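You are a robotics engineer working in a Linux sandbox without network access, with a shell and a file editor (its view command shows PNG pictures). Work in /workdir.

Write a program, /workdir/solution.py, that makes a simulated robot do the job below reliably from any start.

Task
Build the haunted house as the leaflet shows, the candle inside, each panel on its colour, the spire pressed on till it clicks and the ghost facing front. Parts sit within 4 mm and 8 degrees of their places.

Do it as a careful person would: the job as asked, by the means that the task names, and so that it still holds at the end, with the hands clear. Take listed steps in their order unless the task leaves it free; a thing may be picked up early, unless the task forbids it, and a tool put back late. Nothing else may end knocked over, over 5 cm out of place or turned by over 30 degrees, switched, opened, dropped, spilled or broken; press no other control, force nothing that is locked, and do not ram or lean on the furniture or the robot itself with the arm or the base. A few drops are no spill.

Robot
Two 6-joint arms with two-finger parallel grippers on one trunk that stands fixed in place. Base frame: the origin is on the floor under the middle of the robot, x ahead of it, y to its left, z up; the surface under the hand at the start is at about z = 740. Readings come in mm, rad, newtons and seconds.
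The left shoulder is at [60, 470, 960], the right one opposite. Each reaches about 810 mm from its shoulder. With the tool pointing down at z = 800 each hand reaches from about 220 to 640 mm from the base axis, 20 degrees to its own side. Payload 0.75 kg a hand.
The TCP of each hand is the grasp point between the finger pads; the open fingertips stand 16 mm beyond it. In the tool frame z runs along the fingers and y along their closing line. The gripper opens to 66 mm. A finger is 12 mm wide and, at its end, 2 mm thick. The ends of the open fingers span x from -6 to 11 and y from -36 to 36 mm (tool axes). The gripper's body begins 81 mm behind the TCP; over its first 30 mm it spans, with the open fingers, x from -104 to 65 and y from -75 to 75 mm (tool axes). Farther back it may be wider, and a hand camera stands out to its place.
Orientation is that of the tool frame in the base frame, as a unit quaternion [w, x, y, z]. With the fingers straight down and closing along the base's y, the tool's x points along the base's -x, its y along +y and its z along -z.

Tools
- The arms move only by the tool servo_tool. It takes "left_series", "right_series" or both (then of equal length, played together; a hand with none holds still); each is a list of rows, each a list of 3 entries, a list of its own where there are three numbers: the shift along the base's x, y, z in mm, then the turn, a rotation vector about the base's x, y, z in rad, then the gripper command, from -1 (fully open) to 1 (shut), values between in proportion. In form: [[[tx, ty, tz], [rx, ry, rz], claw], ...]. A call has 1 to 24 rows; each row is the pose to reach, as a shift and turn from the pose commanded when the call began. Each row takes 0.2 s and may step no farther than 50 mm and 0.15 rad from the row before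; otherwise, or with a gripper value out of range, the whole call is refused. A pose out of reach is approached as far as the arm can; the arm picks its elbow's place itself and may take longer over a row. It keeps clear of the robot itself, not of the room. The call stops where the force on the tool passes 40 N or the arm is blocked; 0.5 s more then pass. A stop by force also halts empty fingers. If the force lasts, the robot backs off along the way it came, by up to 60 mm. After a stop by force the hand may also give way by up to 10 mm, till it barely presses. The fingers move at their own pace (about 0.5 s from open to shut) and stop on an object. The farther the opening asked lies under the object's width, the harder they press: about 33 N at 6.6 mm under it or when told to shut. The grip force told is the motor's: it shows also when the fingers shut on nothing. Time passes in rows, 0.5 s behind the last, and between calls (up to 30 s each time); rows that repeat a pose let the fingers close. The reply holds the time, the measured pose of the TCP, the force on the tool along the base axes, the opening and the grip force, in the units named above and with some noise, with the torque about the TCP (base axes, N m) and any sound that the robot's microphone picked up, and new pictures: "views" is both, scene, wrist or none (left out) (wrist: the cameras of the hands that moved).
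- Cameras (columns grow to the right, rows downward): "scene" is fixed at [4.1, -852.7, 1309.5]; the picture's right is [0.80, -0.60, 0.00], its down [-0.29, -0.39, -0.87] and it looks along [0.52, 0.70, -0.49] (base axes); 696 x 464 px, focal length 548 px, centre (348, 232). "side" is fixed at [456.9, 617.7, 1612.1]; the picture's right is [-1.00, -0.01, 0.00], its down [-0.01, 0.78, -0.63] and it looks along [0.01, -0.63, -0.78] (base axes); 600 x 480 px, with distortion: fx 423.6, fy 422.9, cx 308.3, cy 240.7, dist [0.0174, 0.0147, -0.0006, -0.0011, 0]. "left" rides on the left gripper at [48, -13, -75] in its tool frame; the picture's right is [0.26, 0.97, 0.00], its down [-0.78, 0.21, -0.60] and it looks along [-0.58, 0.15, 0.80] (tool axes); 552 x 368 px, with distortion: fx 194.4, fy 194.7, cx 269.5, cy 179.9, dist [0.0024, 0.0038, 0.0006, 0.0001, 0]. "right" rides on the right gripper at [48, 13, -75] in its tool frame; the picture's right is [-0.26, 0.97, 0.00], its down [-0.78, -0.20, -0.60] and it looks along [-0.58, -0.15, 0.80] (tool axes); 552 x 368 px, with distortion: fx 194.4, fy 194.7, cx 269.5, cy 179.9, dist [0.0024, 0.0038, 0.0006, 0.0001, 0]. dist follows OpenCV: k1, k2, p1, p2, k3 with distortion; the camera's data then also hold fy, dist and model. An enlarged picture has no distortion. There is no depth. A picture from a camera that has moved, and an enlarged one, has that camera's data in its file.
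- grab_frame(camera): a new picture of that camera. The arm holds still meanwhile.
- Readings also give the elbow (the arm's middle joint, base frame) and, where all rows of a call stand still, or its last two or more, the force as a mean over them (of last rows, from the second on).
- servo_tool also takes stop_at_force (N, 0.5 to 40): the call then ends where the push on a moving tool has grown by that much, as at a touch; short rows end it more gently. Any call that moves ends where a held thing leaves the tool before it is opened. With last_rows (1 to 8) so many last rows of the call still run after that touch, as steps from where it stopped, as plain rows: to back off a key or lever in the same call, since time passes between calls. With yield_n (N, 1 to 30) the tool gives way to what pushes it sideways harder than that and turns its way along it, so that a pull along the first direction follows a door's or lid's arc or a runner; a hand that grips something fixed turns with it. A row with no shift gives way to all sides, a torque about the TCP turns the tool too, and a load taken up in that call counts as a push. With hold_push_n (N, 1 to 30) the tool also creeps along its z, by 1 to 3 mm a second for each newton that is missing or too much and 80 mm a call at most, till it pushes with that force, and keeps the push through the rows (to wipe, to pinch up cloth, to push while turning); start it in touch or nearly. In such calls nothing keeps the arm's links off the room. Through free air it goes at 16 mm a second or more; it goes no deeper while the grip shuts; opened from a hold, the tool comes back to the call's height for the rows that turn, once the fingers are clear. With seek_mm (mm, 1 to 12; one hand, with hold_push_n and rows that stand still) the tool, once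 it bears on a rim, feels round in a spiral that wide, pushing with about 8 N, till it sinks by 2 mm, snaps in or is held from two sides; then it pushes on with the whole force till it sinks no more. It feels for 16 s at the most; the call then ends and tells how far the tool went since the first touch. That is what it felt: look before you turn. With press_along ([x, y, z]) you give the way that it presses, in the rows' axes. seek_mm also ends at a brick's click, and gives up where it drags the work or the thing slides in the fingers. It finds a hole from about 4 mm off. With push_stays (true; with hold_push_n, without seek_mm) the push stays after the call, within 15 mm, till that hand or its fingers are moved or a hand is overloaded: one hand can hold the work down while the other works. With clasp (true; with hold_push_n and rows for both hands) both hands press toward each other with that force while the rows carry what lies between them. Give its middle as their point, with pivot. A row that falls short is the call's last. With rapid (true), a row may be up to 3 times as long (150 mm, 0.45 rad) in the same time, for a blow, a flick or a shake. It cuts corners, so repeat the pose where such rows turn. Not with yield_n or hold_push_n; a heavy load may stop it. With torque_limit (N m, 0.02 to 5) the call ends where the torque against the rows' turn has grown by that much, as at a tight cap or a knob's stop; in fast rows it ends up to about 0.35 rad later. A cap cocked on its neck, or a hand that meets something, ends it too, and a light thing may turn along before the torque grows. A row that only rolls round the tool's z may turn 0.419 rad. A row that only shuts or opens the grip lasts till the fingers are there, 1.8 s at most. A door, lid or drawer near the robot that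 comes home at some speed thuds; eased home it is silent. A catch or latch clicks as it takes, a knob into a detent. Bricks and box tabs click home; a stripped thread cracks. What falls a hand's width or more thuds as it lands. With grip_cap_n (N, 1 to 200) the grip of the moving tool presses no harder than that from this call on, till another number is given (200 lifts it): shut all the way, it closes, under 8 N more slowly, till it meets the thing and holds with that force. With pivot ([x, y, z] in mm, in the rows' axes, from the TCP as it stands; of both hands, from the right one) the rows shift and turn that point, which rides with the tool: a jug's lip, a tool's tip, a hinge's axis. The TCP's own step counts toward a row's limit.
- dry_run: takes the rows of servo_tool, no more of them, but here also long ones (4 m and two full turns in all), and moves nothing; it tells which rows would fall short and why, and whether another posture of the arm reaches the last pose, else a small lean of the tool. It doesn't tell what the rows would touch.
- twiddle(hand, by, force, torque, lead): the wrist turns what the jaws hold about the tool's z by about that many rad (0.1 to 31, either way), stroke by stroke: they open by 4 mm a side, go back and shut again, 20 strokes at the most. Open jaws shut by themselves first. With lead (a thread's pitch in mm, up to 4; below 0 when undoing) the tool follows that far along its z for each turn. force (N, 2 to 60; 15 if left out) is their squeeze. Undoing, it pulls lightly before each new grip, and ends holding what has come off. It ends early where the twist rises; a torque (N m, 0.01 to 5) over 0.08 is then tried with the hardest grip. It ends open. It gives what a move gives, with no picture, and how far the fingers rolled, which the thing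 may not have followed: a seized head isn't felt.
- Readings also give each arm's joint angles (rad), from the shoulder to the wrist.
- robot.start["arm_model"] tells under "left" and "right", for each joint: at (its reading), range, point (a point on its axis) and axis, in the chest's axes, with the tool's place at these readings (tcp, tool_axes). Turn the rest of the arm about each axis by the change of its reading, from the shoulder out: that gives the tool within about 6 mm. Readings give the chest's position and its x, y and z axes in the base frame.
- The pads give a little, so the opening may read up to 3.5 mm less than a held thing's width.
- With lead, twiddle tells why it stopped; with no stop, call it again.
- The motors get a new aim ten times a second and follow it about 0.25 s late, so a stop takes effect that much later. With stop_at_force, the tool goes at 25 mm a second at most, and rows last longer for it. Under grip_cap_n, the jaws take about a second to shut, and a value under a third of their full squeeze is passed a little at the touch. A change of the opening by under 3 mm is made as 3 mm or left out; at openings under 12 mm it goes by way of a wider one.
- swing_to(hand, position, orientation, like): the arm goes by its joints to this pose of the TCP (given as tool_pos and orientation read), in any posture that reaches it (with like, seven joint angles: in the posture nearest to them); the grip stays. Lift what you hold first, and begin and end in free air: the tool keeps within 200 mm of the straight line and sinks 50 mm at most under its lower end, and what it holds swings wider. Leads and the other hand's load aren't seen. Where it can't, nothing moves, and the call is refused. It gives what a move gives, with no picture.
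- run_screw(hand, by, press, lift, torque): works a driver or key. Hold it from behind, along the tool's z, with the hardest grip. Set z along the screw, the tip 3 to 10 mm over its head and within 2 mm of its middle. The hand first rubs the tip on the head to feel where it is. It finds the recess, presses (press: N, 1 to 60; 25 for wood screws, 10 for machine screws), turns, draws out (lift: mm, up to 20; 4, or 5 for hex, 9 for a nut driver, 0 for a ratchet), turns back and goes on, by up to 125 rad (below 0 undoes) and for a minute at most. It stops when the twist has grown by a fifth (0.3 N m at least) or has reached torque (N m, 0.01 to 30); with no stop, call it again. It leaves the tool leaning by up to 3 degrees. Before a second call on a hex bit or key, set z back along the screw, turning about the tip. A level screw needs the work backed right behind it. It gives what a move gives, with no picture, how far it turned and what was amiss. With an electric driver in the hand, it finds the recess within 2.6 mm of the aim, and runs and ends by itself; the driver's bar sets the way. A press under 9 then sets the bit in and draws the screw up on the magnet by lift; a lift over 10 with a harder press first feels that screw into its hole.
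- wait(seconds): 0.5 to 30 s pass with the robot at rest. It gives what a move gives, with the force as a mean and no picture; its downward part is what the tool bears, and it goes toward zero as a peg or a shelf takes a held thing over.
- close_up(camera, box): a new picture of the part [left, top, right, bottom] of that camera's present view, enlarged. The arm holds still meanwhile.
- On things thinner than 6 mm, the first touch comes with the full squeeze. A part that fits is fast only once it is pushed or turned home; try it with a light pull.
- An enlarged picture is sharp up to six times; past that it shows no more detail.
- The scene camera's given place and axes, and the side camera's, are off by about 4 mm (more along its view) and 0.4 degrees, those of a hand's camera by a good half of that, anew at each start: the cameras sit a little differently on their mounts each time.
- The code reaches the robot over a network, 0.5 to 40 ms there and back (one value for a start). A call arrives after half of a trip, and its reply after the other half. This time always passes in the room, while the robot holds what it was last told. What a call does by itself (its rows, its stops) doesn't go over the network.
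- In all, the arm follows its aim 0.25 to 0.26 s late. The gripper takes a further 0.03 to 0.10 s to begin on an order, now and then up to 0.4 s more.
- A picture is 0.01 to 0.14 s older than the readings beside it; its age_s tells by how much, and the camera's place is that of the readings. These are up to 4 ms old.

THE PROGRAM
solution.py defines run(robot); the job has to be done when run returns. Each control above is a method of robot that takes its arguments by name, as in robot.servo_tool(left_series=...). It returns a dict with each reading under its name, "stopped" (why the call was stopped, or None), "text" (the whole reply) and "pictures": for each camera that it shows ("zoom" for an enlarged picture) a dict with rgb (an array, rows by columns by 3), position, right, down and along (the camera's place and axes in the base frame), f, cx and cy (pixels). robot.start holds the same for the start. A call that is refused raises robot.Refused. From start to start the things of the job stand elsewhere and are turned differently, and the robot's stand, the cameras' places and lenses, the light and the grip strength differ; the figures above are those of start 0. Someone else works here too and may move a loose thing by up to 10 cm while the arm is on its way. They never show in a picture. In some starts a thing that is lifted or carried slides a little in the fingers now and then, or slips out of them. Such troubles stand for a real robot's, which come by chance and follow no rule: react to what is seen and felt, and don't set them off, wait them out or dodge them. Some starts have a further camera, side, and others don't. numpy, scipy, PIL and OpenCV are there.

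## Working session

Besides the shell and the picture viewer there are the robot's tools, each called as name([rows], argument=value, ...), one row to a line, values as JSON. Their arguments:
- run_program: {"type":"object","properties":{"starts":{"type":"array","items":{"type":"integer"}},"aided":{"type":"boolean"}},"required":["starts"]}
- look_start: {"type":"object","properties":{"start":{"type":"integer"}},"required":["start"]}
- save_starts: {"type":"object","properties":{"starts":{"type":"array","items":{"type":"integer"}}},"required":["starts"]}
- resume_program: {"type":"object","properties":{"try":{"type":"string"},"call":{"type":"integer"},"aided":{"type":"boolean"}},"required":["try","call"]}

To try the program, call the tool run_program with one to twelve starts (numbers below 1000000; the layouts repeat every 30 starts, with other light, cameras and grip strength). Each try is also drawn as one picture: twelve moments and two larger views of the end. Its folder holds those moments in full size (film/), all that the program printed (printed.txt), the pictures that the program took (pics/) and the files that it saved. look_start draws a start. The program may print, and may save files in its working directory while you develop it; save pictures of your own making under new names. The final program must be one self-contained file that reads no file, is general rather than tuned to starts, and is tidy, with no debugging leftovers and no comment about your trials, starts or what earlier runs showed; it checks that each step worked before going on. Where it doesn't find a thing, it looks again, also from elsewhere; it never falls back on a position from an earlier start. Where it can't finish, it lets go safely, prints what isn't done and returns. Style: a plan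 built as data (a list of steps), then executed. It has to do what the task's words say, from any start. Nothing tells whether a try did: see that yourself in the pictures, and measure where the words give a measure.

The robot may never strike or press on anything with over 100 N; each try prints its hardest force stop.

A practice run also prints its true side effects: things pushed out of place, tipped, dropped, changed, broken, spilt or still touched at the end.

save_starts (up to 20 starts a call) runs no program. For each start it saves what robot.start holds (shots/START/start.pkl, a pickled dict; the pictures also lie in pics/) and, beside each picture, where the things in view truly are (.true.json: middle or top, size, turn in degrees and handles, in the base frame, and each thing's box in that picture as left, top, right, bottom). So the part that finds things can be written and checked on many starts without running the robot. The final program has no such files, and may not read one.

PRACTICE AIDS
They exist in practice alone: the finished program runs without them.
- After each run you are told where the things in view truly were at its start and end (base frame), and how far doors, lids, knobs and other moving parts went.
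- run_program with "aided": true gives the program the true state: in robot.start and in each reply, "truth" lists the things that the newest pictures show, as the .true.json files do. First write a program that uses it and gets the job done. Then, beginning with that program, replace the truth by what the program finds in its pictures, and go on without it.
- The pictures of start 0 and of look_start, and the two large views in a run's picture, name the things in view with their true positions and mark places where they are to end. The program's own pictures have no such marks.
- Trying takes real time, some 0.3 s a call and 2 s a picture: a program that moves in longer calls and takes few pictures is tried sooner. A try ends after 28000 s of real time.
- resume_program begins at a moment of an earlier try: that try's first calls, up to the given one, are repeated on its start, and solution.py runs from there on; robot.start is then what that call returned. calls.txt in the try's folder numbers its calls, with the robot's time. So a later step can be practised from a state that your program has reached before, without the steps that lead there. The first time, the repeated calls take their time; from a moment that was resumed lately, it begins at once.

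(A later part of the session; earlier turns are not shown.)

```bash
cd /workdir && cat src/a_math.py src/b_models.py
```

```text
"""Builds the haunted house kit with two soft arms and their hand cameras.

Every thing is modelled as convex solids. Their outlines are fitted to the hand cameras' pictures,
and one Kalman filter holds the things' poses together with the arms' calibration. The job itself
is the list PLAN at the end of this file. Lengths are in mm, angles in rad unless named degrees.
"""
import functools
import itertools
from dataclasses import dataclass

import cv2
import numpy as np
from scipy.spatial import ConvexHull
from scipy.spatial.transform import Rotation

DEG = np.pi / 180
UP = np.array([0.0, 0.0, 1.0])


class Trouble(Exception):
    """A step did not work out."""


class Stuck(Exception):
    """The job cannot go on."""


class Lost(Trouble):
    """A thing is not where it is believed to be."""

    def __init__(self, thing):
        super().__init__(f'the {thing.name} is not where it was')
        self.thing = thing


# ---------------------------------------------------------------- poses

def rot_x(a):
    c, s = np.cos(a), np.sin(a)
    return np.array([[1, 0, 0], [0, c, -s], [0, s, c]])


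def rot_y(a):
    c, s = np.cos(a), np.sin(a)
    return np.array([[c, 0, s], [0, 1, 0], [-s, 0, c]])


def rot_z(a):
    c, s = np.cos(a), np.sin(a)
    return np.array([[c, -s, 0], [s, c, 0], [0, 0, 1]])


def rotation(vector):
    return cv2.Rodrigues(np.asarray(vector, float))[0]


def rotvec(R):
    return Rotation.from_matrix(R).as_rotvec()


def pose(p=(0, 0, 0), R=np.eye(3)):
    T = np.eye(4)
    T[:3, :3], T[:3, 3] = R, p
    return T


def flat_pose(x, y, z, yaw=0.0):
    return pose((x, y, z), rot_z(yaw))


def flat_poses(places, yaws):
    T = np.tile(np.eye(4), (len(places), 1, 1))
    T[:, :3, 3] = places
    T[:, 0, 0] = T[:, 1, 1] = np.cos(yaws)
    T[:, 1, 0], T[:, 0, 1] = np.sin(yaws), -np.sin(yaws)
    return T


def inverse(T):
    return pose(-T[:3, :3].T @ T[:3, 3], T[:3, :3].T)


def apply(T, points):
    return np.asarray(points) @ T[:3, :3].T + T[:3, 3]


def raised(T, height):
    return pose(height * UP) @ T


def yaw_of(T):
    return np.arctan2(T[1, 0], T[0, 0])


def from_twist(x):
    return pose(x[:3], rotation(x[3:]))


def to_twist(T):
    return np.r_[T[:3, 3], rotvec(T[:3, :3])]


def gap(A, B):
    """The shift and the turn from pose A to pose B, in the axes they are given in."""
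    return np.r_[B[:3, 3] - A[:3, 3], rotvec(B[:3, :3] @ A[:3, :3].T)]


def between(A, B, share):
    x = gap(A, B) * share
    return pose(A[:3, 3] + x[:3], rotation(x[3:]) @ A[:3, :3])


def adjoint(T):
    """Maps a twist in the frame T to the frame that T is given in."""
    A = np.zeros((6, 6))
    A[:3, :3] = A[3:, 3:] = T[:3, :3]
    A[:3, 3:] = np.cross(T[:3, 3], T[:3, :3].T).T
    return A


def unit(v):
    return v / (np.linalg.norm(v, axis=-1, keepdims=True) + 1e-12)


def norm(v):
    return float(np.linalg.norm(v))


def spread(shift, lift, tilt, turn):
    """Standard deviations of a pose: sideways and upward in mm, tilt and turn in degrees."""
    return np.array([shift, shift, lift, tilt * DEG, tilt * DEG, turn * DEG])


def tool_axes(heading, tilt):
    """The tool pointing down, then tilted so that its fingers lean towards the heading."""
    return rot_z(heading) @ rot_y(np.pi - tilt)


# ---------------------------------------------------------------- solids

BLACK_LEVEL = 14.0


def log_colour(rgb):
    return np.log(np.asarray(rgb, float) + BLACK_LEVEL)


class Solid:
    """A convex piece of a thing, with its colour; without one it only hides and obstructs."""

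    def __init__(self, points, colour=None, sharp=True):
        points = np.asarray(points, float)
        hull = ConvexHull(points)
        faces = hull.equations
        self.planes = faces[np.unique(faces.round(5), axis=0, return_index=True)[1]]
        self.corners = points[hull.vertices]
        self.middle, self.half = (self.corners.min(0) + self.corners.max(0)) / 2, np.ptp(self.corners, axis=0) / 2
        self.radius = np.linalg.norm(self.corners - self.middle, axis=1).max()
        self.colour = None if colour is None else log_colour(colour)
        self.sharp = sharp
        ends, normals = [], []
        for i, triangle in enumerate(hull.simplices):
            for k, j in enumerate(hull.neighbors[i]):
                if j > i and faces[i, :3] @ faces[j, :3] < 0.99999:
                    a, b = points[np.delete(triangle, k)]
                    marks = np.linspace(a, b, int(norm(b - a) / 15) + 2)
                    ends += zip(marks, marks[1:])
                    normals += [faces[[i, j], :3]] * (len(marks) - 1)
        self.ends, self.normals = np.array(ends), np.array(normals)
        self.triangles, self.triangle_normals = points[hull.simplices], faces[:, :3]

    def distance(self, points):
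        """How far the points lie outside at the least; negative inside."""
        return (points @ self.planes[:, :3].T + self.planes[:, 3]).max(-1)

    def ridges(self, spacing):
        """The corners, and points along the sharp edges."""
        sharp = (self.normals[:, 0] * self.normals[:, 1]).sum(1) < 0.85
        return np.concatenate([self.corners] + [np.linspace(a, b, int(norm(b - a) / spacing) + 2) for a, b in self.ends[sharp]])

    def hit(self, eye, rays):
        """The distance along each ray to this solid (inf for a miss), and the normal there."""
        slope = rays @ self.planes[:, :3].T
        reach = -(self.planes[:, :3] @ eye + self.planes[:, 3]) / np.where(slope == 0, 1e-12, slope)
        entries = np.where(slope < 0, reach, -np.inf)
        enter, leave = entries.max(1), np.where(slope >= 0, reach, np.inf).min(1)
        return (np.where((enter < leave) & (leave > 0), np.maximum(enter, 0), np.inf),
                self.planes[entries.argmax(1), :3])


def block(size, z0, z1, colour=None, at=(0, 0), sharp=True):
    return loft([(z0, *size), (z1, *size)], colour, at, sharp)


def loft(sections, colour=None, at=(0, 0), sharp=True):
    """The hull of rectangles (z, length, width)."""
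    return Solid([(at[0] + i * a / 2, at[1] + j * b / 2, z)
                  for z, a, b in sections for i in (-1, 1) for j in (-1, 1)], colour, sharp)


def lathe(rings, colour=None, at=(0, 0), squash=1.0, sides=24, sharp=True):
    """The hull of circles (z, radius)."""
    turns = np.arange(sides) * 2 * np.pi / sides
    grow = 2 / (1 + np.cos(np.pi / sides))
    return Solid([(at[0] + r * grow * np.cos(t), at[1] + squash * r * grow * np.sin(t), z)
                  for z, r in rings for t in turns], colour, sharp)


def slab(outline, thickness, colour=None, y=0.0, sharp=True):
    """An upright board with this outline (x, z)."""
    return Solid([(x, y + j * thickness / 2, z) for x, z in outline for j in (-1, 1)], colour, sharp)


def skin(solids, spacing):
    """Points spread over the outside of the solids, with their normals and their solids' numbers."""
    points, normals, owners = [], [], []
    random = np.random.default_rng(0)
    for k, solid in enumerate(solids):
        a, b, c = solid.triangles.transpose(1, 0, 2)
        area = np.linalg.norm(np.cross(b - a, c - a), axis=1) / 2
        count = max(4, int(area.sum() / spacing ** 2))
        pick = np.searchsorted(area.cumsum(), (np.arange(count) + 0.5) / count * area.sum())
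        weights = random.dirichlet(np.ones(3), count)
        p, n = np.einsum('ij,ijk->ik', weights, solid.triangles[pick]), solid.triangle_normals[pick]
        outside = np.ones(count, bool)
        for other in solids:
            if other is not solid:
                outside &= other.distance(p + 0.01 * n) > 0
        points.append(p[outside])
        normals.append(n[outside])
        owners.append(np.full(outside.sum(), k))
    return np.concatenate(points), np.concatenate(normals), np.concatenate(owners)


# ---------------------------------------------------------------- the kit

TABLE_Z, BOARD_Z, LAWN_Z = 740.0, 760.0, 772.0
TABLE = (185, 176, 145)
LAWN, HOLE, STONE, WOOD = (112, 121, 82), (32, 33, 23), (192, 185, 162), (192, 161, 110)
ORANGE, GREEN, YELLOW, PURPLE = (232, 133, 48), (125, 185, 78), (238, 203, 55), (155, 106, 175)
BLACK, SLATE, BARK, WHITE = (62, 59, 55), (86, 79, 86), (106, 82, 64), (233, 226, 197)
GOLD, RIND, WAX, FLAME = (223, 174, 70), (235, 115, 42), (226, 220, 189), (255, 205, 90)


@dataclass(eq=False)
class Model:
    """A thing's shape, with z up from the plane that it sits on when it is in its place."""
    solids: list
    turns: int = 1          # in how many turns about z it looks the same; 0 if it is round
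    entry: float = 0.0      # how far it goes down from the first touch until it sits
    grasps: list = ()       # more of them follow from its turns
    leans: tuple = (0,)     # by how many degrees about its x it is tipped when it rests on a flat top
    stands: bool = False    # whether it can be set down on the way
    bother: float = 3.5     # what it costs to change hands or grasps on the way
    snap: float = 0.0       # how much of its way down it has to be pressed

    def __post_init__(self):
        self.corners = np.concatenate([solid.corners for solid in self.solids])
        self.low, self.high = self.corners.min(0), self.corners.max(0)
        self.middle = (self.low + self.high) / 2
        self.radius = np.linalg.norm(self.corners - self.middle, axis=1).max()

    def cloud(self):
        cloud = np.concatenate([skin(self.solids, 7)[0]] + [solid.ridges(3.5) for solid in self.solids])
        return cloud[np.unique(np.round(cloud / 3), axis=0, return_index=True)[1]]

    def rests(self):
        """Its poses at rest on the plane z = 0, with its middle over the origin."""
        turned = [pose(R=rot_x(lean * DEG)) @ pose(-self.middle) for lean in self.leans]
        return [raised(T, -apply(T, self.corners)[:, 2].min()) for T in turned]

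    def alike(self, T, if_round=18):
        """The poses in which it looks as it does in this one."""
        count = self.turns or if_round
        return np.array([T @ flat_pose(0, 0, 0, 2 * np.pi * k / count) for k in range(count)])


@dataclass(eq=False)
class Grasp:
    pose: np.ndarray        # of the tool, in the thing's frame
    width: float
    cost: float


def grasps(spots, width, tilts=range(-70, 71, 10), headings=(0,), cost=0.0, short=0.0):
    """Grasps with the pads on these spots (x, z), or some mm short; the fingers close level and across the heading."""
    found = []
    for (x, z), heading, tilt in itertools.product(spots, headings, tilts):
        R = tool_axes(heading * DEG, tilt * DEG)
        found.append(Grasp(pose(np.array([x, 0, z]) - R @ (PAD + short * UP), R), width, cost + 0.3 * (tilt < -5)))
    return found


PAD = np.array([2.5, 0.0, 7.0])


def tenon(length, width, depth, colour, chamfer=2.0):
    return loft([(-depth, length - 2 * chamfer, width - 2 * chamfer), (3 - depth, length, width), (0, length, width)], colour)


def holes(size, places, z=0.0):
    return [block(size, z - 1, z + 0.02, HOLE, at) for at in places]


def base_model():
    solids = [block((280, 220), -32, 0, LAWN), lathe([(-1, 19.8), (0.02, 19.8)], (57, 61, 42), (0, 40), sides=32),
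              lathe([(0, 3), (7, 3), (11, 1.5)], (173, 150, 100), (-50, -56), sides=12, sharp=False)]
    solids += holes((12.8, 12.8), [(-50, -10), (50, -10), (-50, 90), (50, 90), (106, -25.6)])
    solids += holes((20.8, 6.8), [(-108, 40)]) + holes((56.8, 6.8), [(-85, -95), (85, -95)])
    solids += [block((76, 10), -1, 0.3, ORANGE, (0, -10)), block((76, 10), -1, 0.3, GREEN, (0, 90)),
               block((10, 76), -1, 0.3, YELLOW, (-50, 40)), block((10, 76), -1, 0.3, PURPLE, (50, 40))]
    solids += [lathe([(-1, 11), (0.3, 11)], STONE, at, squash=8.5 / 11)
               for at in ((3, -34.5), (-3, -55.5), (3, -76.5), (-3, -97.5))]
    return Model(solids)


def candle_model():
    return Model([lathe([(0, 17), (2, 19), (34.5, 19), (36, 17.5)], WAX, sides=32),
                  lathe([(36, 2.1), (42, 4.2), (50, 2.4), (55, 0.4)], FLAME, sides=12)],
                 0, 14, grasps([(0, 28)], 38), stands=True)


def post_model():
    return Model([block((20, 20), 0, 100, BLACK), tenon(12, 12, 13, BLACK),
                  lathe([(100, 4), (106, 4), (113, 1.9)], BLACK, sides=16)],
                 4, 13, grasps([(0, 76)], 20) + grasps([(0, 88)], 20, cost=0.6)
                 + grasps([(0, 55)], 20, (-70, -55, -40, 40, 55, 70), cost=0.6, short=5), (0, 90), bother=6)


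def panel_model(colour):
    return Model([loft([(0, 85, 2), (3, 89, 4), (99, 89, 4)], colour)],
                 2, 100, grasps([(0, 83)], 4) + grasps([(-16, 85), (16, 85)], 4, cost=0.2) + grasps([(-35, 85), (35, 85)], 4, cost=1), bother=8)


def ceiling_model():
    solids = [block((130, 130), 0, 6, WOOD), loft([(6, 16, 16), (63, 16, 16), (69, 10.2, 10.2)], WOOD),
              lathe([(69, 3.9), (83, 3.9), (88, 2)], WOOD, sides=16)]
    solids += [lathe([(5, 5), (6.02, 5)], (95, 80, 60), (x, y), sides=16) for x in (-50, 50) for y in (-50, 50)]
    return Model(solids, 4, 13, grasps([(0, 42)], 16), bother=15)


def roof_model():
    return Model([loft([(0, 148, 148), (46, 32, 32)], SLATE), block((32, 32), 46, 70, BLACK)] + holes((16.8, 16.8), [(0, 0)], 70),
                 4, 82, grasps([(0, 59)], 32), bother=15)


def spire_model():
    return Model([lathe([(0, 11.7), (14.5, 12), (18, 9.5), (22.5, 3.7)], GOLD), lathe([(22.5, 3.7), (40, 1.2)], GOLD, sides=12)],
                 0, 13, grasps([(0, 15.5)], 24), stands=True, snap=4)


def pumpkin_model():
    body = [(0, 12), (1.5, 15), (7, 18.7), (13, 20.3), (20, 20.3), (27, 18.7), (31.5, 15), (33, 11)]
    return Model([lathe(body, RIND), lathe([(33, 2.9), (40, 2)], (60, 65, 35), sides=8)],
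                 0, 12, grasps([(0, 17)], 41), stands=True)


FACE = np.array([(-4.5, -12.6, 39), (4.5, -12.6, 39), (0, -14.0, 29)])


def ghost_model(faced):
    """With its face and its square foot, or round while it is not known where the face is."""
    solids = [lathe([(22, 14.2), (35, 13.7), (42, 12.7), (48, 11), (52.5, 6.5), (54, 3)], WHITE),
              lathe([(0, 16.3), (22, 14.2)], WHITE, sharp=False)]
    if faced:
        dot = lathe([(-2, 2.3), (0.8, 2.3)], sides=12).corners
        solids += [tenon(12, 12, 12, WHITE)] + [Solid(apply(pose(at, rot_x(np.pi / 2)), dot), HOLE) for at in FACE]
    else:
        solids += [lathe([(-12, 5), (0, 7)], WHITE, sides=12, sharp=False)]
    headings = range(0, 360, 15) if faced else (0,)
    return Model(solids, int(faced), 12, grasps([(0, 30)], 28, range(-105, 106, 15), headings, short=3), (0, 97), stands=True, bother=5)


def tree_model():
    outlines = [[(-15.8, 0), (15.8, 0), (7, 20.5), (-7, 20.5)], [(-7, 20.5), (7, 20.5), (4.3, 80), (-4.3, 80)],
                [(-4.3, 80), (4.3, 80), (0, 115)]]
    for branch in ([(5.9, 44.5), (18.6, 52), (26.7, 71.5), (5.4, 55)], [(4.8, 69.5), (14.5, 76.5), (20.3, 96), (4.3, 80)]):
        outlines += [branch, [(-x, z) for x, z in branch]]
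    return Model([slab(outline, 6, BARK) for outline in outlines] + [tenon(20, 6, 13, BARK, 1.5)], 2, 13,
                 grasps([(0, 52), (0, 75)], 6) + grasps([(-11, 84), (11, 84)], 6, cost=0.5)
                 + grasps([(0, 30)], 6, (-60, -50, -40, 40, 50, 60, 70), cost=0.3))


def fence_model():
    solids = [block((80, 6), 0, 5, WHITE), block((80, 6), 20.5, 25.5, WHITE), tenon(56, 6, 13, WHITE, 1.5)]
    solids += [loft([(0, 8.2, 5.4), (33, 8.2, 5.4), (40, 0.4, 0.4)], WHITE, (x, 0)) for x in (np.arange(6) - 2.5) * 13.9]
    return Model(solids, 2, 13, grasps([(0, 23)], 6) + grasps([(-28, 23), (28, 23)], 6, cost=0.4))


def post_rack_model():
    return Model([block((230, 120), -20, 0, WOOD, (0, -35))] + holes((12.8, 12.8), [(x, 0) for x in (-87, -29, 29, 87)] + [(57, -67)]))


def panel_rack_model():
    return Model([block((248, 190), -20, 0, WOOD)] + holes((89.8, 4.8), [(-62, y) for y in (-72, -24, 24, 72)])
                 + holes((56.8, 6.8), [(62, -72), (62, 0)]) + holes((20.8, 6.8), [(62, 72)]))


def kit():
    post, fence = post_model(), fence_model()
    return {'base': base_model(), 'post rack': post_rack_model(), 'panel rack': panel_rack_model(),
            'post 1': post, 'post 2': post, 'post 3': post, 'post 4': post, 'fence 1': fence, 'fence 2': fence,
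            'yellow panel': panel_model(YELLOW), 'green panel': panel_model(GREEN),
            'orange panel': panel_model(ORANGE), 'purple panel': panel_model(PURPLE),
            'roof': roof_model(), 'ceiling': ceiling_model(), 'tree': tree_model(), 'spire': spire_model(),
            'pumpkin': pumpkin_model(), 'candle': candle_model(), 'ghost': ghost_model(False)}


RACKED = {
    'post rack': {**{f'post {k + 1}': (58 * k - 87, 0, 0) for k in range(4)}, 'spire': (-56, -68, 0)},
    'panel rack': {'purple panel': (-62, -72, -14), 'green panel': (-62, -24, -14), 'orange panel': (-62, 24, -14),
                   'yellow panel': (-62, 72, -14), 'fence 1': (62, -72, 0), 'fence 2': (62, 0, 0), 'tree': (62, 72, 0)}}
SPARE_HOLE = (57, -67, 0)


@functools.lru_cache(None)
def fingers_model(opening):
    sections = ((17, (-3, 8.5), 2), (-42, (-25, 30), 22), (-77, (-20, 24), 25))
    return Model([Solid([(x, side * (opening / 2 + y), z) for z, xs, thickness in sections for x in xs for y in (0, thickness)])
                  for side in (-1, 1)])


@functools.lru_cache(None)
def hand_model(opening):
    boxes = [((-23, 16), (-76, 76), (-77, -96)), ((38, 66), (-26, 26), (-64, -91)),
             ((-105, -25), (-24, 24), (-93, -136)), ((-33, 33), (-33, 33), (-96, -230))]
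    return Model(fingers_model(opening).solids + [Solid(list(itertools.product(*box))) for box in boxes])


FOREARM = Model([block((60, 60), 0, 300)])
```

```bash
cd /workdir && cat src/c_world.py src/d_see.py
```

```text
# ---------------------------------------------------------------- what is known

class Belief:
    """One Kalman filter over the errors of all arms and things."""

    def __init__(self):
        self.cover = np.zeros((0, 0))
        self.members = []

    def enrol(self, member, deviations):
        n, k = len(self.cover), len(deviations)
        self.cover = np.pad(self.cover, (0, k))
        member.span = np.arange(n, n + k)
        self.members.append(member)
        self.loosen(member.span, np.diag(np.square(deviations)))

    def fade(self, span, keep):
        self.cover[span, :] *= keep
        self.cover[:, span] *= keep

    def transform(self, span, A):
        self.cover[span, :] = A @ self.cover[span, :]
        self.cover[:, span] = self.cover[:, span] @ A.T

    def loosen(self, span, cover):
        self.cover[np.ix_(span, span)] += cover

    def correct(self, H, measured, information, noise):
        """Takes in a measured twist H x, known with this information and this further noise."""
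        S = H @ self.cover @ H.T + noise
        weight = np.linalg.solve(np.eye(6) + information @ S, information)
        lever = self.cover @ H.T
        step = lever @ weight @ measured
        self.cover = self.cover - lever @ weight @ lever.T
        self.cover = (self.cover + self.cover.T) / 2 + np.diag((0.03 * step) ** 2)
        for member in self.members:
            member.absorb(step[member.span])


class Thing:
    """A rigid thing, posed relative to its holder: the room (None), another thing or an arm."""

    def __init__(self, belief, name, model):
        self.belief, self.name, self.model = belief, name, model
        self.holder, self.local, self.placed = None, np.eye(4), False
        self.home, self.missed, self.fast = None, False, False
        belief.enrol(self, np.zeros(6))

    @property
    def pose(self):
        return self.local if self.holder is None else self.holder.pose @ self.local

    @property
    def found(self):
        return self.placed and (not isinstance(self.holder, Thing) or self.holder.found)

    def put(self, holder, local, deviations):
        self.holder, self.local, self.placed = holder, local, True
        self.belief.fade(self.span, 0)
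        self.loosen(deviations)

    def loosen(self, deviations):
        """Adds doubt about its pose, given in its holder's axes; in a hand it turns about the pads."""
        A = adjoint(inverse(self.local) @ pose(PAD if isinstance(self.holder, Arm) else self.local[:3, 3]))
        self.belief.loosen(self.span, A @ np.diag(np.square(deviations)) @ A.T)

    def hand_to(self, holder, deviations):
        self.put(holder, self.pose if holder is None else inverse(holder.pose) @ self.pose, deviations)

    def count_as(self, T):
        """Takes the one of its alike poses that is nearest to T for its pose."""
        turn = min(self.model.alike(np.eye(4)), key=lambda turn: norm(gap(self.pose @ turn, T)[3:]))
        self.local = self.local @ turn
        self.belief.transform(self.span, adjoint(inverse(turn)))

    def absorb(self, step):
        self.local = self.local @ from_twist(step)

    def jacobian(self):
        """How the filter's errors move this thing, as twists in the base frame."""
        J = np.zeros((6, len(self.belief.cover))) if self.holder is None else self.holder.jacobian()
        J[:, self.span] = adjoint(self.pose)
        return J


# ---------------------------------------------------------------- the arms

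class Chain:
    """An arm's nominal kinematics: waist, shoulder, elbow, forearm roll, wrist pitch and roll."""

    def __init__(self, model, chest):
        real = [0, 1, 3, 4, 5, 6]
        points, at = np.array(model['point']), np.array(model['at'])[real]
        self.limits = np.array(model['range'])[real]
        self.shoulder = points[1] + chest
        self.sign = np.sign(model['axis'][0][2])
        self.upper = (rot_z(self.sign * at[0]) @ rot_y(at[1])).T @ (points[3] - points[1]) * [1, 0, 1]
        self.lean = np.arctan2(self.upper[0], self.upper[2])
        self.fore = norm(points[5] - points[3])
        self.hand = norm(np.array(model['tcp']) - points[5])

    def links(self, q):
        """The tool's pose, a point on each joint's axis with the axis, and the forearm's pose."""
        s = self.sign
        A = rot_z(s * q[0])
        elbow = self.shoulder + A @ rot_y(q[1]) @ self.upper
        B = A @ rot_y(q[1] + q[2])
        wrist = elbow + B[:, 2] * self.fore
        C = B @ rot_z(s * q[3])
        R = C @ rot_y(q[4]) @ rot_z(s * q[5])
        return (pose(wrist + R[:, 2] * self.hand, R),
                np.array([self.shoulder, self.shoulder, elbow, wrist, wrist, wrist]),
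                np.array([s * UP, A[:, 1], A[:, 1], s * B[:, 2], C[:, 1], s * R[:, 2]]), pose(elbow, C))

    def forward(self, q):
        return self.links(q)[0]

    def jacobian(self, q, point):
        """The shift of a point that rides with the tool, and the tool's turn, for each joint."""
        _, pivots, axes, _ = self.links(q)
        return np.c_[np.cross(axes, point - pivots), axes].T

    def angles(self, T):
        """The joint angles for tool poses, with the elbow up and the wrist bent forward."""
        w = T[..., :3, 3] - T[..., :3, 2] * self.hand - self.shoulder
        upper, s = norm(self.upper), self.sign
        bend = np.arccos(np.clip(((w * w).sum(-1) - upper ** 2 - self.fore ** 2) / (2 * upper * self.fore), -1, 1))
        heading = np.arctan2(w[..., 1], w[..., 0])
        pitch = (np.arctan2(np.hypot(w[..., 0], w[..., 1]), w[..., 2])
                 - np.arctan2(self.fore * np.sin(bend), upper + self.fore * np.cos(bend)))
        ch, sh, cp, sp = (f(a)[..., None] for a in (heading, pitch + bend) for f in (np.cos, np.sin))
        ahead = ch * T[..., 0, :3] + sh * T[..., 1, :3]
        x, y, z = cp * ahead - sp * T[..., 2, :3], ch * T[..., 1, :3] - sh * T[..., 0, :3], sp * ahead + cp * T[..., 2, :3]
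        return np.stack([s * heading, pitch - self.lean, bend + self.lean, s * np.arctan2(y[..., 2], x[..., 2]),
                         np.arccos(np.clip(z[..., 2], -1, 1)), s * np.arctan2(z[..., 1], -z[..., 0])], -1)

    def strain(self, q):
        """How awkward postures are: stretched, near a singular wrist or twisted; inf beyond the limits."""
        bend, pitch = q[..., 2] - self.lean, q[..., 4]
        allowed = ((q > self.limits[:, 0] + 0.1) & (q < self.limits[:, 1] - [0.1, 0.06, 0.1, 0.1, 0.1, 0.1])).all(-1)
        allowed &= (bend > 0.2) & (pitch > 0.22) & (pitch < 1.85 + 0.4 * np.cos(q[..., 5]))
        cost = (np.maximum(0.8 - bend, 0) / 0.3) ** 2 + (np.maximum(0.7 - pitch, 0) / 0.3) ** 2
        return np.where(allowed, cost + 0.08 * q[..., 3] ** 2 + 0.04 * q[..., 5] ** 2, np.inf)

    def within(self, q):
        """The nearest posture that is not stretched, singular or at a limit."""
        low, high = self.limits.T + [[0.08], [-0.05]]
        low[2], low[4], high[4] = self.lean + 0.15, 0.2, 1.9 + 0.4 * np.cos(q[5])
        return np.clip(q, low, high)

    def weight(self, q):
        """Roughly the torque of the arm's own weight on each joint, in N m."""
        T, pivots, axes, _ = self.links(q)
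        shoulder, elbow, wrist = pivots[1:4]
        masses = [(0.8, shoulder + 0.7 * (elbow - shoulder), 2), (0.73, elbow + 0.63 * (wrist - elbow), 4),
                  (0.9, apply(T, (-5, 0, -120)), 6)]
        torque = np.zeros(6)
        for mass, centre, joints in masses:
            arm = centre - pivots[:joints]
            torque[:joints] += 9.81e-3 * mass * (arm[:, 0] * axes[:joints, 1] - arm[:, 1] * axes[:joints, 0])
        return torque


class Arm:
    """One arm: its readings, what it truly does, and moves that make up for its joints' friction."""

    ZERO, SAG, SLACK, STAND, MOUNT = (slice(k, k + 6) for k in range(0, 30, 6))
    SLACK_SIZE = np.array([1.2, 0.8, 0.8, 1.5, 1.5, 2.0]) * 1e-3
    STIFFNESS = np.array([210.0, 220.0, 300.0, 68.0, 70.0, 25.0])

    def __init__(self, robot, belief, side):
        self.robot, self.belief, self.side = robot, belief, side
        start = robot.start
        model = start['arm_model'][side]
        self.chain = Chain(model, np.array(start['chest position']))
        self.flank = np.sign(self.chain.shoulder[1])
        self.errors = np.zeros(30)
        belief.enrol(self, np.r_[np.array([1.2, 0.6, 0.6, 3, 3, 3]) * DEG, 0, 5e-4, 1e-3, 5e-3, 5e-3, 5e-3,
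                                 self.SLACK_SIZE, spread(4, 3, 0.3, 0), spread(1.8, 1.8, 0.25, 0.25)])
        self.lens = start['pictures'][side]
        self.read(start)
        self.q = np.array(model['at'])[[0, 1, 3, 4, 5, 6]]
        self.mount = inverse(self.chain.forward(self.q)) @ camera_pose(self.lens)
        self.command = self.chain.forward(self.q)
        self.in_step = False
        self.claw, self.held, self.held_width, self.stopped, self.clicked = -1.0, None, 0.0, None, False
        self.balance = np.zeros(3)

    # what it truly does

    def read(self, reply):
        side = self.side
        self.opening, self.grip_force = reply[side + '_opening'], reply[side + '_grip_force']
        self.force = np.array(reply.get(side + '_mean force', reply[side + '_ft_force']))
        self.q = np.array(reply[side + '_joint angles'])[[0, 1, 3, 4, 5, 6]]
        self.refine(pose(reply[side + '_tool_pos'],
                         Rotation.from_quat(np.roll(reply[side + '_orientation'], -1)).as_matrix()), 1e-3)

    def refine(self, T, angle_noise):
        """Sharpens the rounded joint readings by the tool pose that was read with them."""
        scale = np.r_[[1 / 0.1] * 3, [1 / angle_noise] * 3]
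        J = self.chain.jacobian(self.q, T[:3, 3]) * scale[:, None]
        miss = gap(self.chain.forward(self.q), T) * scale
        self.q = self.q + np.linalg.solve(J.T @ J + np.eye(6) / 1e-3 ** 2, J.T @ miss)

    def true_angles(self, q):
        e = self.errors
        return q + e[self.ZERO] + e[self.SLACK] + e[self.SAG] * self.chain.weight(q)

    def stand(self):
        return pose(self.chain.shoulder) @ from_twist(self.errors[self.STAND]) @ pose(-self.chain.shoulder)

    def pose_at(self, q):
        return self.stand() @ self.chain.forward(self.true_angles(q))

    @property
    def pose(self):
        return self.pose_at(self.q)

    def body(self, q, opening=None):
        """The posed models of the hand and the forearm at these readings."""
        hand, _, _, forearm = self.chain.links(self.true_angles(q))
        stand = self.stand()
        return [(stand @ hand, hand_model(round(self.opening if opening is None else opening))), (stand @ forearm, FOREARM)]

    @property
    def eye(self):
        """The camera's true pose in the tool frame."""
        return self.mount @ from_twist(self.errors[self.MOUNT])

    def absorb(self, step):
        self.errors += step

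    def jacobian(self, of_camera=False):
        J = np.zeros((6, len(self.belief.cover)))
        joints = self.chain.jacobian(self.true_angles(self.q), np.zeros(3))
        J[:, self.span] = np.c_[joints, joints * self.chain.weight(self.q), joints, adjoint(pose(self.chain.shoulder)),
                                adjoint(self.pose @ self.eye) * of_camera]
        return J

    def posture(self, T):
        """The readings at which the tool truly has this pose."""
        angles = self.chain.angles(inverse(self.stand()) @ T)
        return 2 * angles - self.true_angles(angles)

    def postures(self, poses):
        """Roughly the readings for many tool poses."""
        return self.chain.angles(inverse(self.stand()) @ poses) - self.errors[self.ZERO]

    def strain(self, poses):
        return self.chain.strain(self.postures(poses))

    def forearm_at(self, T):
        return self.chain.links(self.chain.angles(T))[3], FOREARM

    # moving

    def band(self, q):
        """How far each joint reads off its command while it rises (row 0) and falls (row 1)."""
        w = self.chain.weight(q)
        return 1e-3 * np.array([[-2.5, -3.2 + 1.1 * w[1], -0.5, -3 + 8 * w[3], -4.7 + 8 * w[4], -3],
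                                [2.5, 5.7 + 4.9 * w[1], 13.5, 2.3 + 8 * w[3], 3.4 + 8 * w[4], 2.6]])

    def lag(self):
        """How far each joint reads off its command now."""
        J = self.chain.jacobian(self.q, self.command[:3, 3])
        scale = np.r_[1, 1, 1, 200, 200, 200]
        lag = np.zeros(6)
        for _ in range(3):
            miss = gap(self.command, self.chain.forward(self.q - lag)) * scale
            lag += np.linalg.solve((J.T * scale ** 2) @ J + 25 * np.eye(6), (J.T * scale) @ miss)
        return lag

    def moved(self, reply):
        before = self.q
        self.read(reply)
        keep = np.exp(-np.abs(self.q - before).max() / 0.15) * 0.9
        span = self.span[self.SLACK]
        self.errors[self.SLACK] *= keep
        self.belief.fade(span, keep)
        self.belief.loosen(span, np.diag(self.SLACK_SIZE ** 2 * (1 - keep ** 2)))
        self.stopped = reply['stopped']
        self.clicked |= any(sound in reply['text'] for sound in ('snap', 'click'))
        if self.stopped:
            self.command, self.in_step = self.chain.forward(self.q), False
        if self.held and self.opening < self.held_width - 2.2:
            thing, self.held = self.held, None
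            thing.hand_to(None, np.zeros(6))
            thing.placed = False
            raise Trouble(f'the {thing.name} slipped out')

    def get_in_step(self):
        """Rows count from the commanded pose, which a stop leaves unknown; a swing on the spot sets it anew."""
        T = self.chain.forward(self.q - self.band(self.q).mean(0))
        try:
            reply = self.robot.swing_to(hand=self.side, position=T[:3, 3].tolist(), like=np.insert(self.q, 2, 0).tolist(),
                                        orientation=np.roll(Rotation.from_matrix(T[:3, :3]).as_quat(), 1).tolist())
        except self.robot.Refused:
            return
        self.command, self.in_step = T, True
        self.moved(reply)

    def play(self, commands, claws=None, **options):
        """Sends commanded tool poses as rows; False if the robot stopped them."""
        claws = [self.claw] * len(commands) if claws is None else claws
        rows, last = [], self.command
        for T, claw in zip(commands, claws):
            x = gap(last, T)
            parts = int(max(norm(x[:3]) / 48, norm(x[3:]) / 0.14)) + 1
            rows += [(between(last, T, (k + 1) / parts), claw) for k in range(parts)]
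            last = T
        for first in range(0, len(rows), 20):
            series = [[*np.reshape(gap(self.command, T), (2, 3)).tolist(), float(claw)] for T, claw in rows[first:first + 20]]
            reply = self.robot.servo_tool(**{self.side + '_series': series}, **options)
            self.command, self.claw = rows[first:first + 20][-1]
            self.moved(reply)
            if self.stopped:
                return False
        return True

    def follow(self, path, free=True, push=np.zeros(3), rest=1):
        """Leads the joints through these readings, each one ahead by its friction and by a push."""
< truncated lines 325-335 >
...and(path[k])
            wanted = np.where(ways > 0, band[0], np.where(ways < 0, band[1], np.clip(lag, band[0], band[1])))
            if k == 1 and np.abs(wanted - lag).max() > 8e-3:
                commands.append(self.chain.forward(path[0] - lag - 0.9 * (wanted - lag)))
            lag = wanted
            give = self.chain.jacobian(path[k], self.chain.forward(path[k])[:3, 3])[:3].T @ push / 1e3 / self.STIFFNESS
            commands.append(self.chain.forward(path[k] - lag + give))
        done = self.play(commands + commands[-1:] * rest)
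        if free and np.abs(self.q - path[-1]).max() > 0.03:
            self.in_step = False
        return done

    def line(self, goal, step, start=None):
        """Readings along the straight line to a true pose, or None where it can't be followed."""
        q = self.q if start is None else start
        origin = self.pose_at(q)
        x = gap(origin, goal)
        count = int(max(norm(x[:3]), norm(x[3:]) * 250) / step) + 1
        path = []
        for k in range(count):
            last, q = q, self.posture(between(origin, goal, (k + 1) / count))
            if q[2] < self.chain.lean + 0.05 or np.abs(q - last).max() > 0.5:
                return None
            path.append(q)
        return path

    def glide(self, goal, step=12.0, **options):
        path = self.line(goal, step)
        if path is None:
            raise Trouble(f'the {self.side} arm cannot follow its line')
        return self.follow(path, **options)

    def fingers(self, opening, rows=2):
        claw = float(np.clip(1 - opening / 33, -1, 1))
        self.play([self.command] * rows, [claw] * rows)


# ---------------------------------------------------------------- seeing

def camera_pose(picture):
    u, _, v = np.linalg.svd(np.c_[picture['right'], picture['down'], picture['along']])
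    return pose(picture['position'], u @ v)


def sample(image, pixels):
    shape = pixels.shape[:-1]
    flat = pixels.reshape(-1, 2).astype(np.float32)
    flat = np.pad(flat, ((0, -len(flat) % 1024), (0, 0))).reshape(-1, 1024, 2)
    values = cv2.remap(image, flat, None, cv2.INTER_LINEAR, borderMode=cv2.BORDER_REPLICATE)
    return values.reshape(flat.shape[0] * 1024, -1)[:int(np.prod(shape))].reshape(*shape, -1)


def thinned(chosen, most):
    """The numbers of the chosen ones; evenly spread where they are too many."""
    numbers = np.flatnonzero(chosen)
    return numbers[np.linspace(0, len(numbers) - 1, min(most, len(numbers))).astype(int)]


def cast(eye, rays, scenery):
    """For each ray the distance to what it meets first, that solid, its owner and its colour."""
    depth = np.where(rays[:, 2] < -0.05, (TABLE_Z - eye[2]) / np.minimum(rays[:, 2], -0.05), 1e4)
    solids, owners = np.zeros(len(rays), np.int64), np.zeros(len(rays), np.int64)
    colours = np.tile(log_colour(TABLE), (len(rays), 1))
    for owner, T, model in scenery:
        origin, local = (eye - T[:3, 3]) @ T[:3, :3], rays @ T[:3, :3]
        for solid in model.solids if aimed_at(model, origin, local).any() else ():
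            near = np.flatnonzero(aimed_at(solid, origin, local))
            if len(near):
                reach, normals = solid.hit(origin, local[near])
                first = reach < depth[near]
                at = near[first]
                depth[at], solids[at], owners[at] = reach[first], id(solid), id(owner)
                colours[at] = np.nan if solid.colour is None else solid.colour + shade(normals[first] @ T[2, :3])[:, None]
    return depth, solids, owners, colours


def aimed_at(body, origin, rays):
    """Which rays pass through the ball round a solid or a model."""
    to_middle = body.middle - origin
    tangent = to_middle @ to_middle - body.radius ** 2
    return rays @ to_middle > (np.sqrt(tangent) if tangent > 0 else -np.inf)


def shade(normal_z):
    return np.log(0.72 + 0.28 * normal_z)


class Picture:
    """An enlarged picture of a hand camera; it holds while that arm stays where it is."""

    def __init__(self, arm, data):
        self.arm, self.rgb = arm, data['rgb']
        self.f, self.centre = data['f'], np.array([data['cx'], data['cy']]) - 0.5
        self.size = np.array(self.rgb.shape[1::-1])
        self.plain = self.rgb.astype(np.float32)
        self.log = np.log(cv2.GaussianBlur(self.plain, (0, 0), 0.6) + BLACK_LEVEL)
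        self.soft = cv2.blur(self.log, (5, 5))
        arm.refine(camera_pose(data) @ inverse(arm.mount), 1e-4)

    @property
    def pose(self):
        return self.arm.pose @ self.arm.eye

    def pixels(self, seen):
        """Where points, given in the camera's frame, lie in the picture."""
        return self.centre + self.f * seen[..., :2] / np.maximum(seen[..., 2:], 1.0)

    def holds(self, pixels, margin=2):
        return ((pixels > margin) & (pixels < self.size - 1 - margin)).all(-1)

    def rays(self, pixels):
        return unit(np.c_[(pixels - self.centre) / self.f, np.ones(len(pixels))])

    def outline(self, parts, T, scenery, spacing=4.0, most=700):
        """Points on the edges that should show of these parts, which are posed in the frame T."""
        view = inverse(self.pose) @ T
        ends, ids = [], []
        for local, model in parts:
            eye = inverse(view @ local)[:3, 3]
            for solid in model.solids:
                if solid.sharp:
                    facing = np.einsum('ijk,ik->ij', solid.normals, unit(eye - solid.ends[:, 0]))
                    rim = (facing[:, 0] > 0) != (facing[:, 1] > 0)
                    crease = (facing.min(1) > 0.05) & (np.abs(np.diff(solid.normals @ (T @ local)[2, :3])[:, 0]) > 0.8)
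                    ends.append(apply(local, solid.ends[rim | crease]))
                    ids += [id(solid)] * len(ends[-1])
        ends, ids = np.concatenate(ends), np.array(ids)
        drawn = np.clip(self.pixels(apply(view, ends)), -self.size, 2 * self.size)
        lengths = np.linalg.norm(drawn[:, 1] - drawn[:, 0], axis=1)
        marks = np.arange(spacing / 2, lengths.sum(), spacing)
        which = np.searchsorted(lengths.cumsum(), marks)
        share = ((lengths.cumsum()[which] - marks) / lengths[which])[:, None]
        edges = Edges(ends[which, 0] * share + ends[which, 1] * (1 - share), unit(ends[which, 1] - ends[which, 0]), ids[which])
        pixels, _, seen = edges.drawn(self, view)
        edges = edges.only(thinned(self.holds(pixels, 4) & (seen[:, 2] > 15), 2 * most))
        if not len(edges):
            return edges
        pixels, normals, seen = edges.drawn(self, view)
        probes = (pixels + np.array([-0.3, 0.3, -2.0, 2.0])[:, None, None] * normals).reshape(-1, 2)
        scenery = scenery + [(parts, T @ local, model) for local, model in parts]
        met = cast(self.pose[:3, 3], self.rays(probes) @ self.pose[:3, :3].T, scenery)
        depth, solids, owners, colours = (a.reshape(4, len(pixels), *a.shape[1:]) for a in met)
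        ground = self.pose[:3, 3] + self.rays(pixels) @ self.pose[:3, :3].T * depth[2:, :, None]
        unknown = (solids[2:] == 0) & ((np.abs(ground[..., 0] - 460) > 190) | (np.abs(ground[..., 1]) > 600))
        beyond = sample(self.soft, pixels + np.array([-6.0, 6.0])[:, None, None] * normals) - self.arm.balance
        for k in (0, 2):
            colours[k:k + 2] = np.where((unknown & (solids[k:k + 2] == 0))[..., None], beyond, colours[k:k + 2])
        reach = np.linalg.norm(seen, axis=1)
        in_view = (solids[:2] == edges.solids).any(0) & (depth[:2].min(0) > reach - 3 - reach / self.f * 6)
        in_view &= (depth[2:] > reach - 3 - reach / self.f * 25).all(0) | (owners[2:] == id(parts)).all(0)
        edges.steps = colours[3] - colours[2]
        with np.errstate(invalid='ignore'):
            steady = np.abs(edges.steps - (colours[1] - colours[0])).max(1) < 0.45
            plain = (np.linalg.norm(edges.steps, axis=1) > 0.12) | (edges.steps.std(1) > 0.02)
            return edges.only(thinned(in_view & steady & plain, most))

    def strength(self, edges, before, after):
        """How well the colour steps from before to after agree with those that the edges should show."""
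        expected = edges.steps[:, None]
        step = after - before
        light, expected_light = step.mean(-1), expected.mean(-1)
        tint = expected - expected_light[..., None]
        tint_size = np.linalg.norm(tint, axis=-1)
        by_tint = (step * tint).sum(-1) / np.maximum(tint_size, 0.08)
        sure = np.clip(np.abs(expected_light) / 0.35 - 0.6, 0, 1)
        by_light = sure * light * np.sign(expected_light) + (1 - sure) * 0.4 * np.abs(light)
        return (2 * by_tint + by_light) / (2 * tint_size + np.abs(expected_light) + 0.15)

    def responses(self, edges, view, reach, stride):
        """The edges' strength at steps along their normals."""
        pixels, normals, _ = edges.drawn(self, view)
        count = int(np.ceil(reach / stride))
        half = max(1, int(round(1.0 / stride)))
        steps = np.arange(-count - half, count + half + 1) * stride
        spots = pixels[:, None] + steps[None, :, None] * normals[:, None]
        along = normals[:, None, ::-1] * [1, -1]
        profile = sum(sample(self.log, spots + k * along) for k in (-1.3, 0, 1.3)) / 3
        response = self.strength(edges, profile[:, :-2 * half], profile[:, 2 * half:])
        return steps[half:-half], response * self.holds(spots[:, half:-half], 1)

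    def crossing(self, edges, view, near):
        """Where, close to these offsets along the normals, the colour is halfway between both sides."""
        pixels, normals, _ = edges.drawn(self, view)
        steps = np.arange(-4, 5) * 0.5
        spots = pixels[:, None] + (near[:, None] + steps)[..., None] * normals[:, None]
        along = normals[:, None, ::-1] * [1, -1]
        profile = sum(sample(self.plain, spots + k * along) for k in (-1.3, 0, 1.3)) / 3
        change = profile[:, -1] - profile[:, 0]
        slope = np.maximum((np.diff(profile, axis=1) * change[:, None]).sum(-1), 0) ** 2 + 1e-9
        return near + (slope * (steps[1:] - 0.25)).sum(1) / slope.sum(1)

    def fit(self, parts, T, cover, scenery):
        """Fits the parts as one body, from pose T with this covariance in that frame."""
        camera = inverse(self.pose)
        edges = self.outline(parts, T, scenery)
        if len(edges) < 12:
            return Fit(T)
        J = edges.gradient(self, camera @ T)
        doubt = np.sqrt(np.einsum('ij,jk,ik->i', J, cover, J))
        reach = float(np.clip(3 * np.percentile(doubt, 80), 4, 90))
        x, prior = self.vote(edges, camera @ T, cover, reach), np.linalg.inv(cover + 1e-10 * np.eye(6))
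        for turn, width in enumerate([min(max(reach / 4, 3), 10), min(max(reach / 8, 2.5), 5), 2.5, 2, 2]):
            if turn in (0, 3) and np.abs(J @ x).max() > 1.5:
                edges = self.outline(parts, T @ from_twist(x), scenery)
                if len(edges) < 12:
                    return Fit(T)
            view = camera @ T @ from_twist(x)
            J = edges.gradient(self, view)
            steps, response = self.responses(edges, view, width + 1, 0.5)
            peaks = (response[:, 1:-1] >= response[:, :-2]) & (response[:, 1:-1] > response[:, 2:])
            rating = np.minimum(response[:, 1:-1], 0.7) * peaks * np.exp(-0.5 * (steps[1:-1] / width) ** 2)
            best = rating.argmax(1)
            power = (response[:, 1:-1] * peaks)[np.arange(len(edges)), best]
            offsets, sure = self.crossing(edges, view, steps[best + 1]), np.clip(power / 0.15 - 0.6, 0, 1)
            step = np.zeros(6)
            for _ in range(4):
                miss = offsets - J @ step
                weights = sure / (1 + (miss / (0.45 * width)) ** 2) ** 2
                information = (J.T * weights) @ J / EDGE_NOISE ** 2
                step = np.linalg.solve(information + prior, (J.T * weights) @ offsets / EDGE_NOISE ** 2 - prior @ x)
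            x = to_twist(from_twist(x) @ from_twist(step))
        good = (sure > 0.4) & (np.abs(miss) < 1.3)
        measured = x + np.linalg.lstsq(information, prior @ x, rcond=1e-9)[0]
        contrast = np.minimum((edges.steps ** 2).sum(1), 0.3) * (edges.steps.std(1) > 1e-6)
        share = np.average(good, weights=contrast + 0.01)
        return Fit(T @ from_twist(x), measured, information, share, int(good.sum()), float(x @ prior @ x), edges, good)

    def vote(self, edges, view, cover, reach):
        """The twist, among those that the covariance allows, that lays most edges on the picture's."""
        J = edges.gradient(self, view)
        few = thinned(np.ones(len(edges)), 220)
        stride = max(1.0, reach / 30)
        steps, response = self.responses(edges.only(few), view, reach * 1.3, stride)
        response = np.clip(response, -0.15, 0.45).astype(np.float32)
        values, vectors = np.linalg.eigh(cover)
        root = vectors * np.sqrt(np.maximum(values, 0))
        lever = J[few] @ root
        random = np.random.default_rng(1)
        guesses = np.zeros((1, 6))
        for blur, size in ((reach / 8, 1.2), (reach / 14, 0.45), (reach / 28, 0.2), (0, 0.07)):
            table = cv2.dilate(response, np.ones((1, 2 * int(blur / stride) + 1), np.uint8))
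            trials = np.r_[guesses, np.repeat(guesses, 2400 // len(guesses), 0) + size * random.normal(size=(2400, 6))]
            at = np.rint((trials @ lever.T - steps[0]) / stride).astype(int).clip(0, len(steps) - 1)
            scores = table[np.arange(len(few)), at].mean(1) - 0.002 * (trials ** 2).sum(1)
            guesses = trials[np.argsort(-scores)[:24]]
        return root @ guesses[0]


EDGE_NOISE = 1.5


@dataclass
class Edges:
    points: np.ndarray
    directions: np.ndarray
    solids: np.ndarray
    steps: np.ndarray = None    # the change of colour across each one

    def __len__(self):
        return len(self.points)

    def only(self, which):
        return Edges(*(None if a is None else a[which] for a in vars(self).values()))

    def drawn(self, picture, view):
        """Their pixels, their normals in the picture and their places in the camera's frame."""
        seen = apply(view, self.points)
        pixels = picture.pixels(seen)
        along = unit(picture.pixels(seen + 0.1 * self.directions @ view[:3, :3].T) - pixels)
        return pixels, along[:, ::-1] * [-1, 1], seen

    def gradient(self, picture, view):
        """How a twist of the thing moves each edge along its normal, in pixels."""
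        _, normals, seen = self.drawn(picture, view)
        g = picture.f / seen[:, 2:] * np.c_[normals, -(normals * seen[:, :2]).sum(1) / seen[:, 2]] @ view[:3, :3]
        return np.c_[g, np.cross(self.points, g)]


@dataclass
class Fit:
    pose: np.ndarray
    twist: np.ndarray = None
    information: np.ndarray = None
    share: float = 0.0
    count: int = 0
    surprise: float = 0.0
    edges: Edges = None
    good: np.ndarray = None

    @property
    def sound(self):
        return self.share >= 0.55 and self.count >= 20
```

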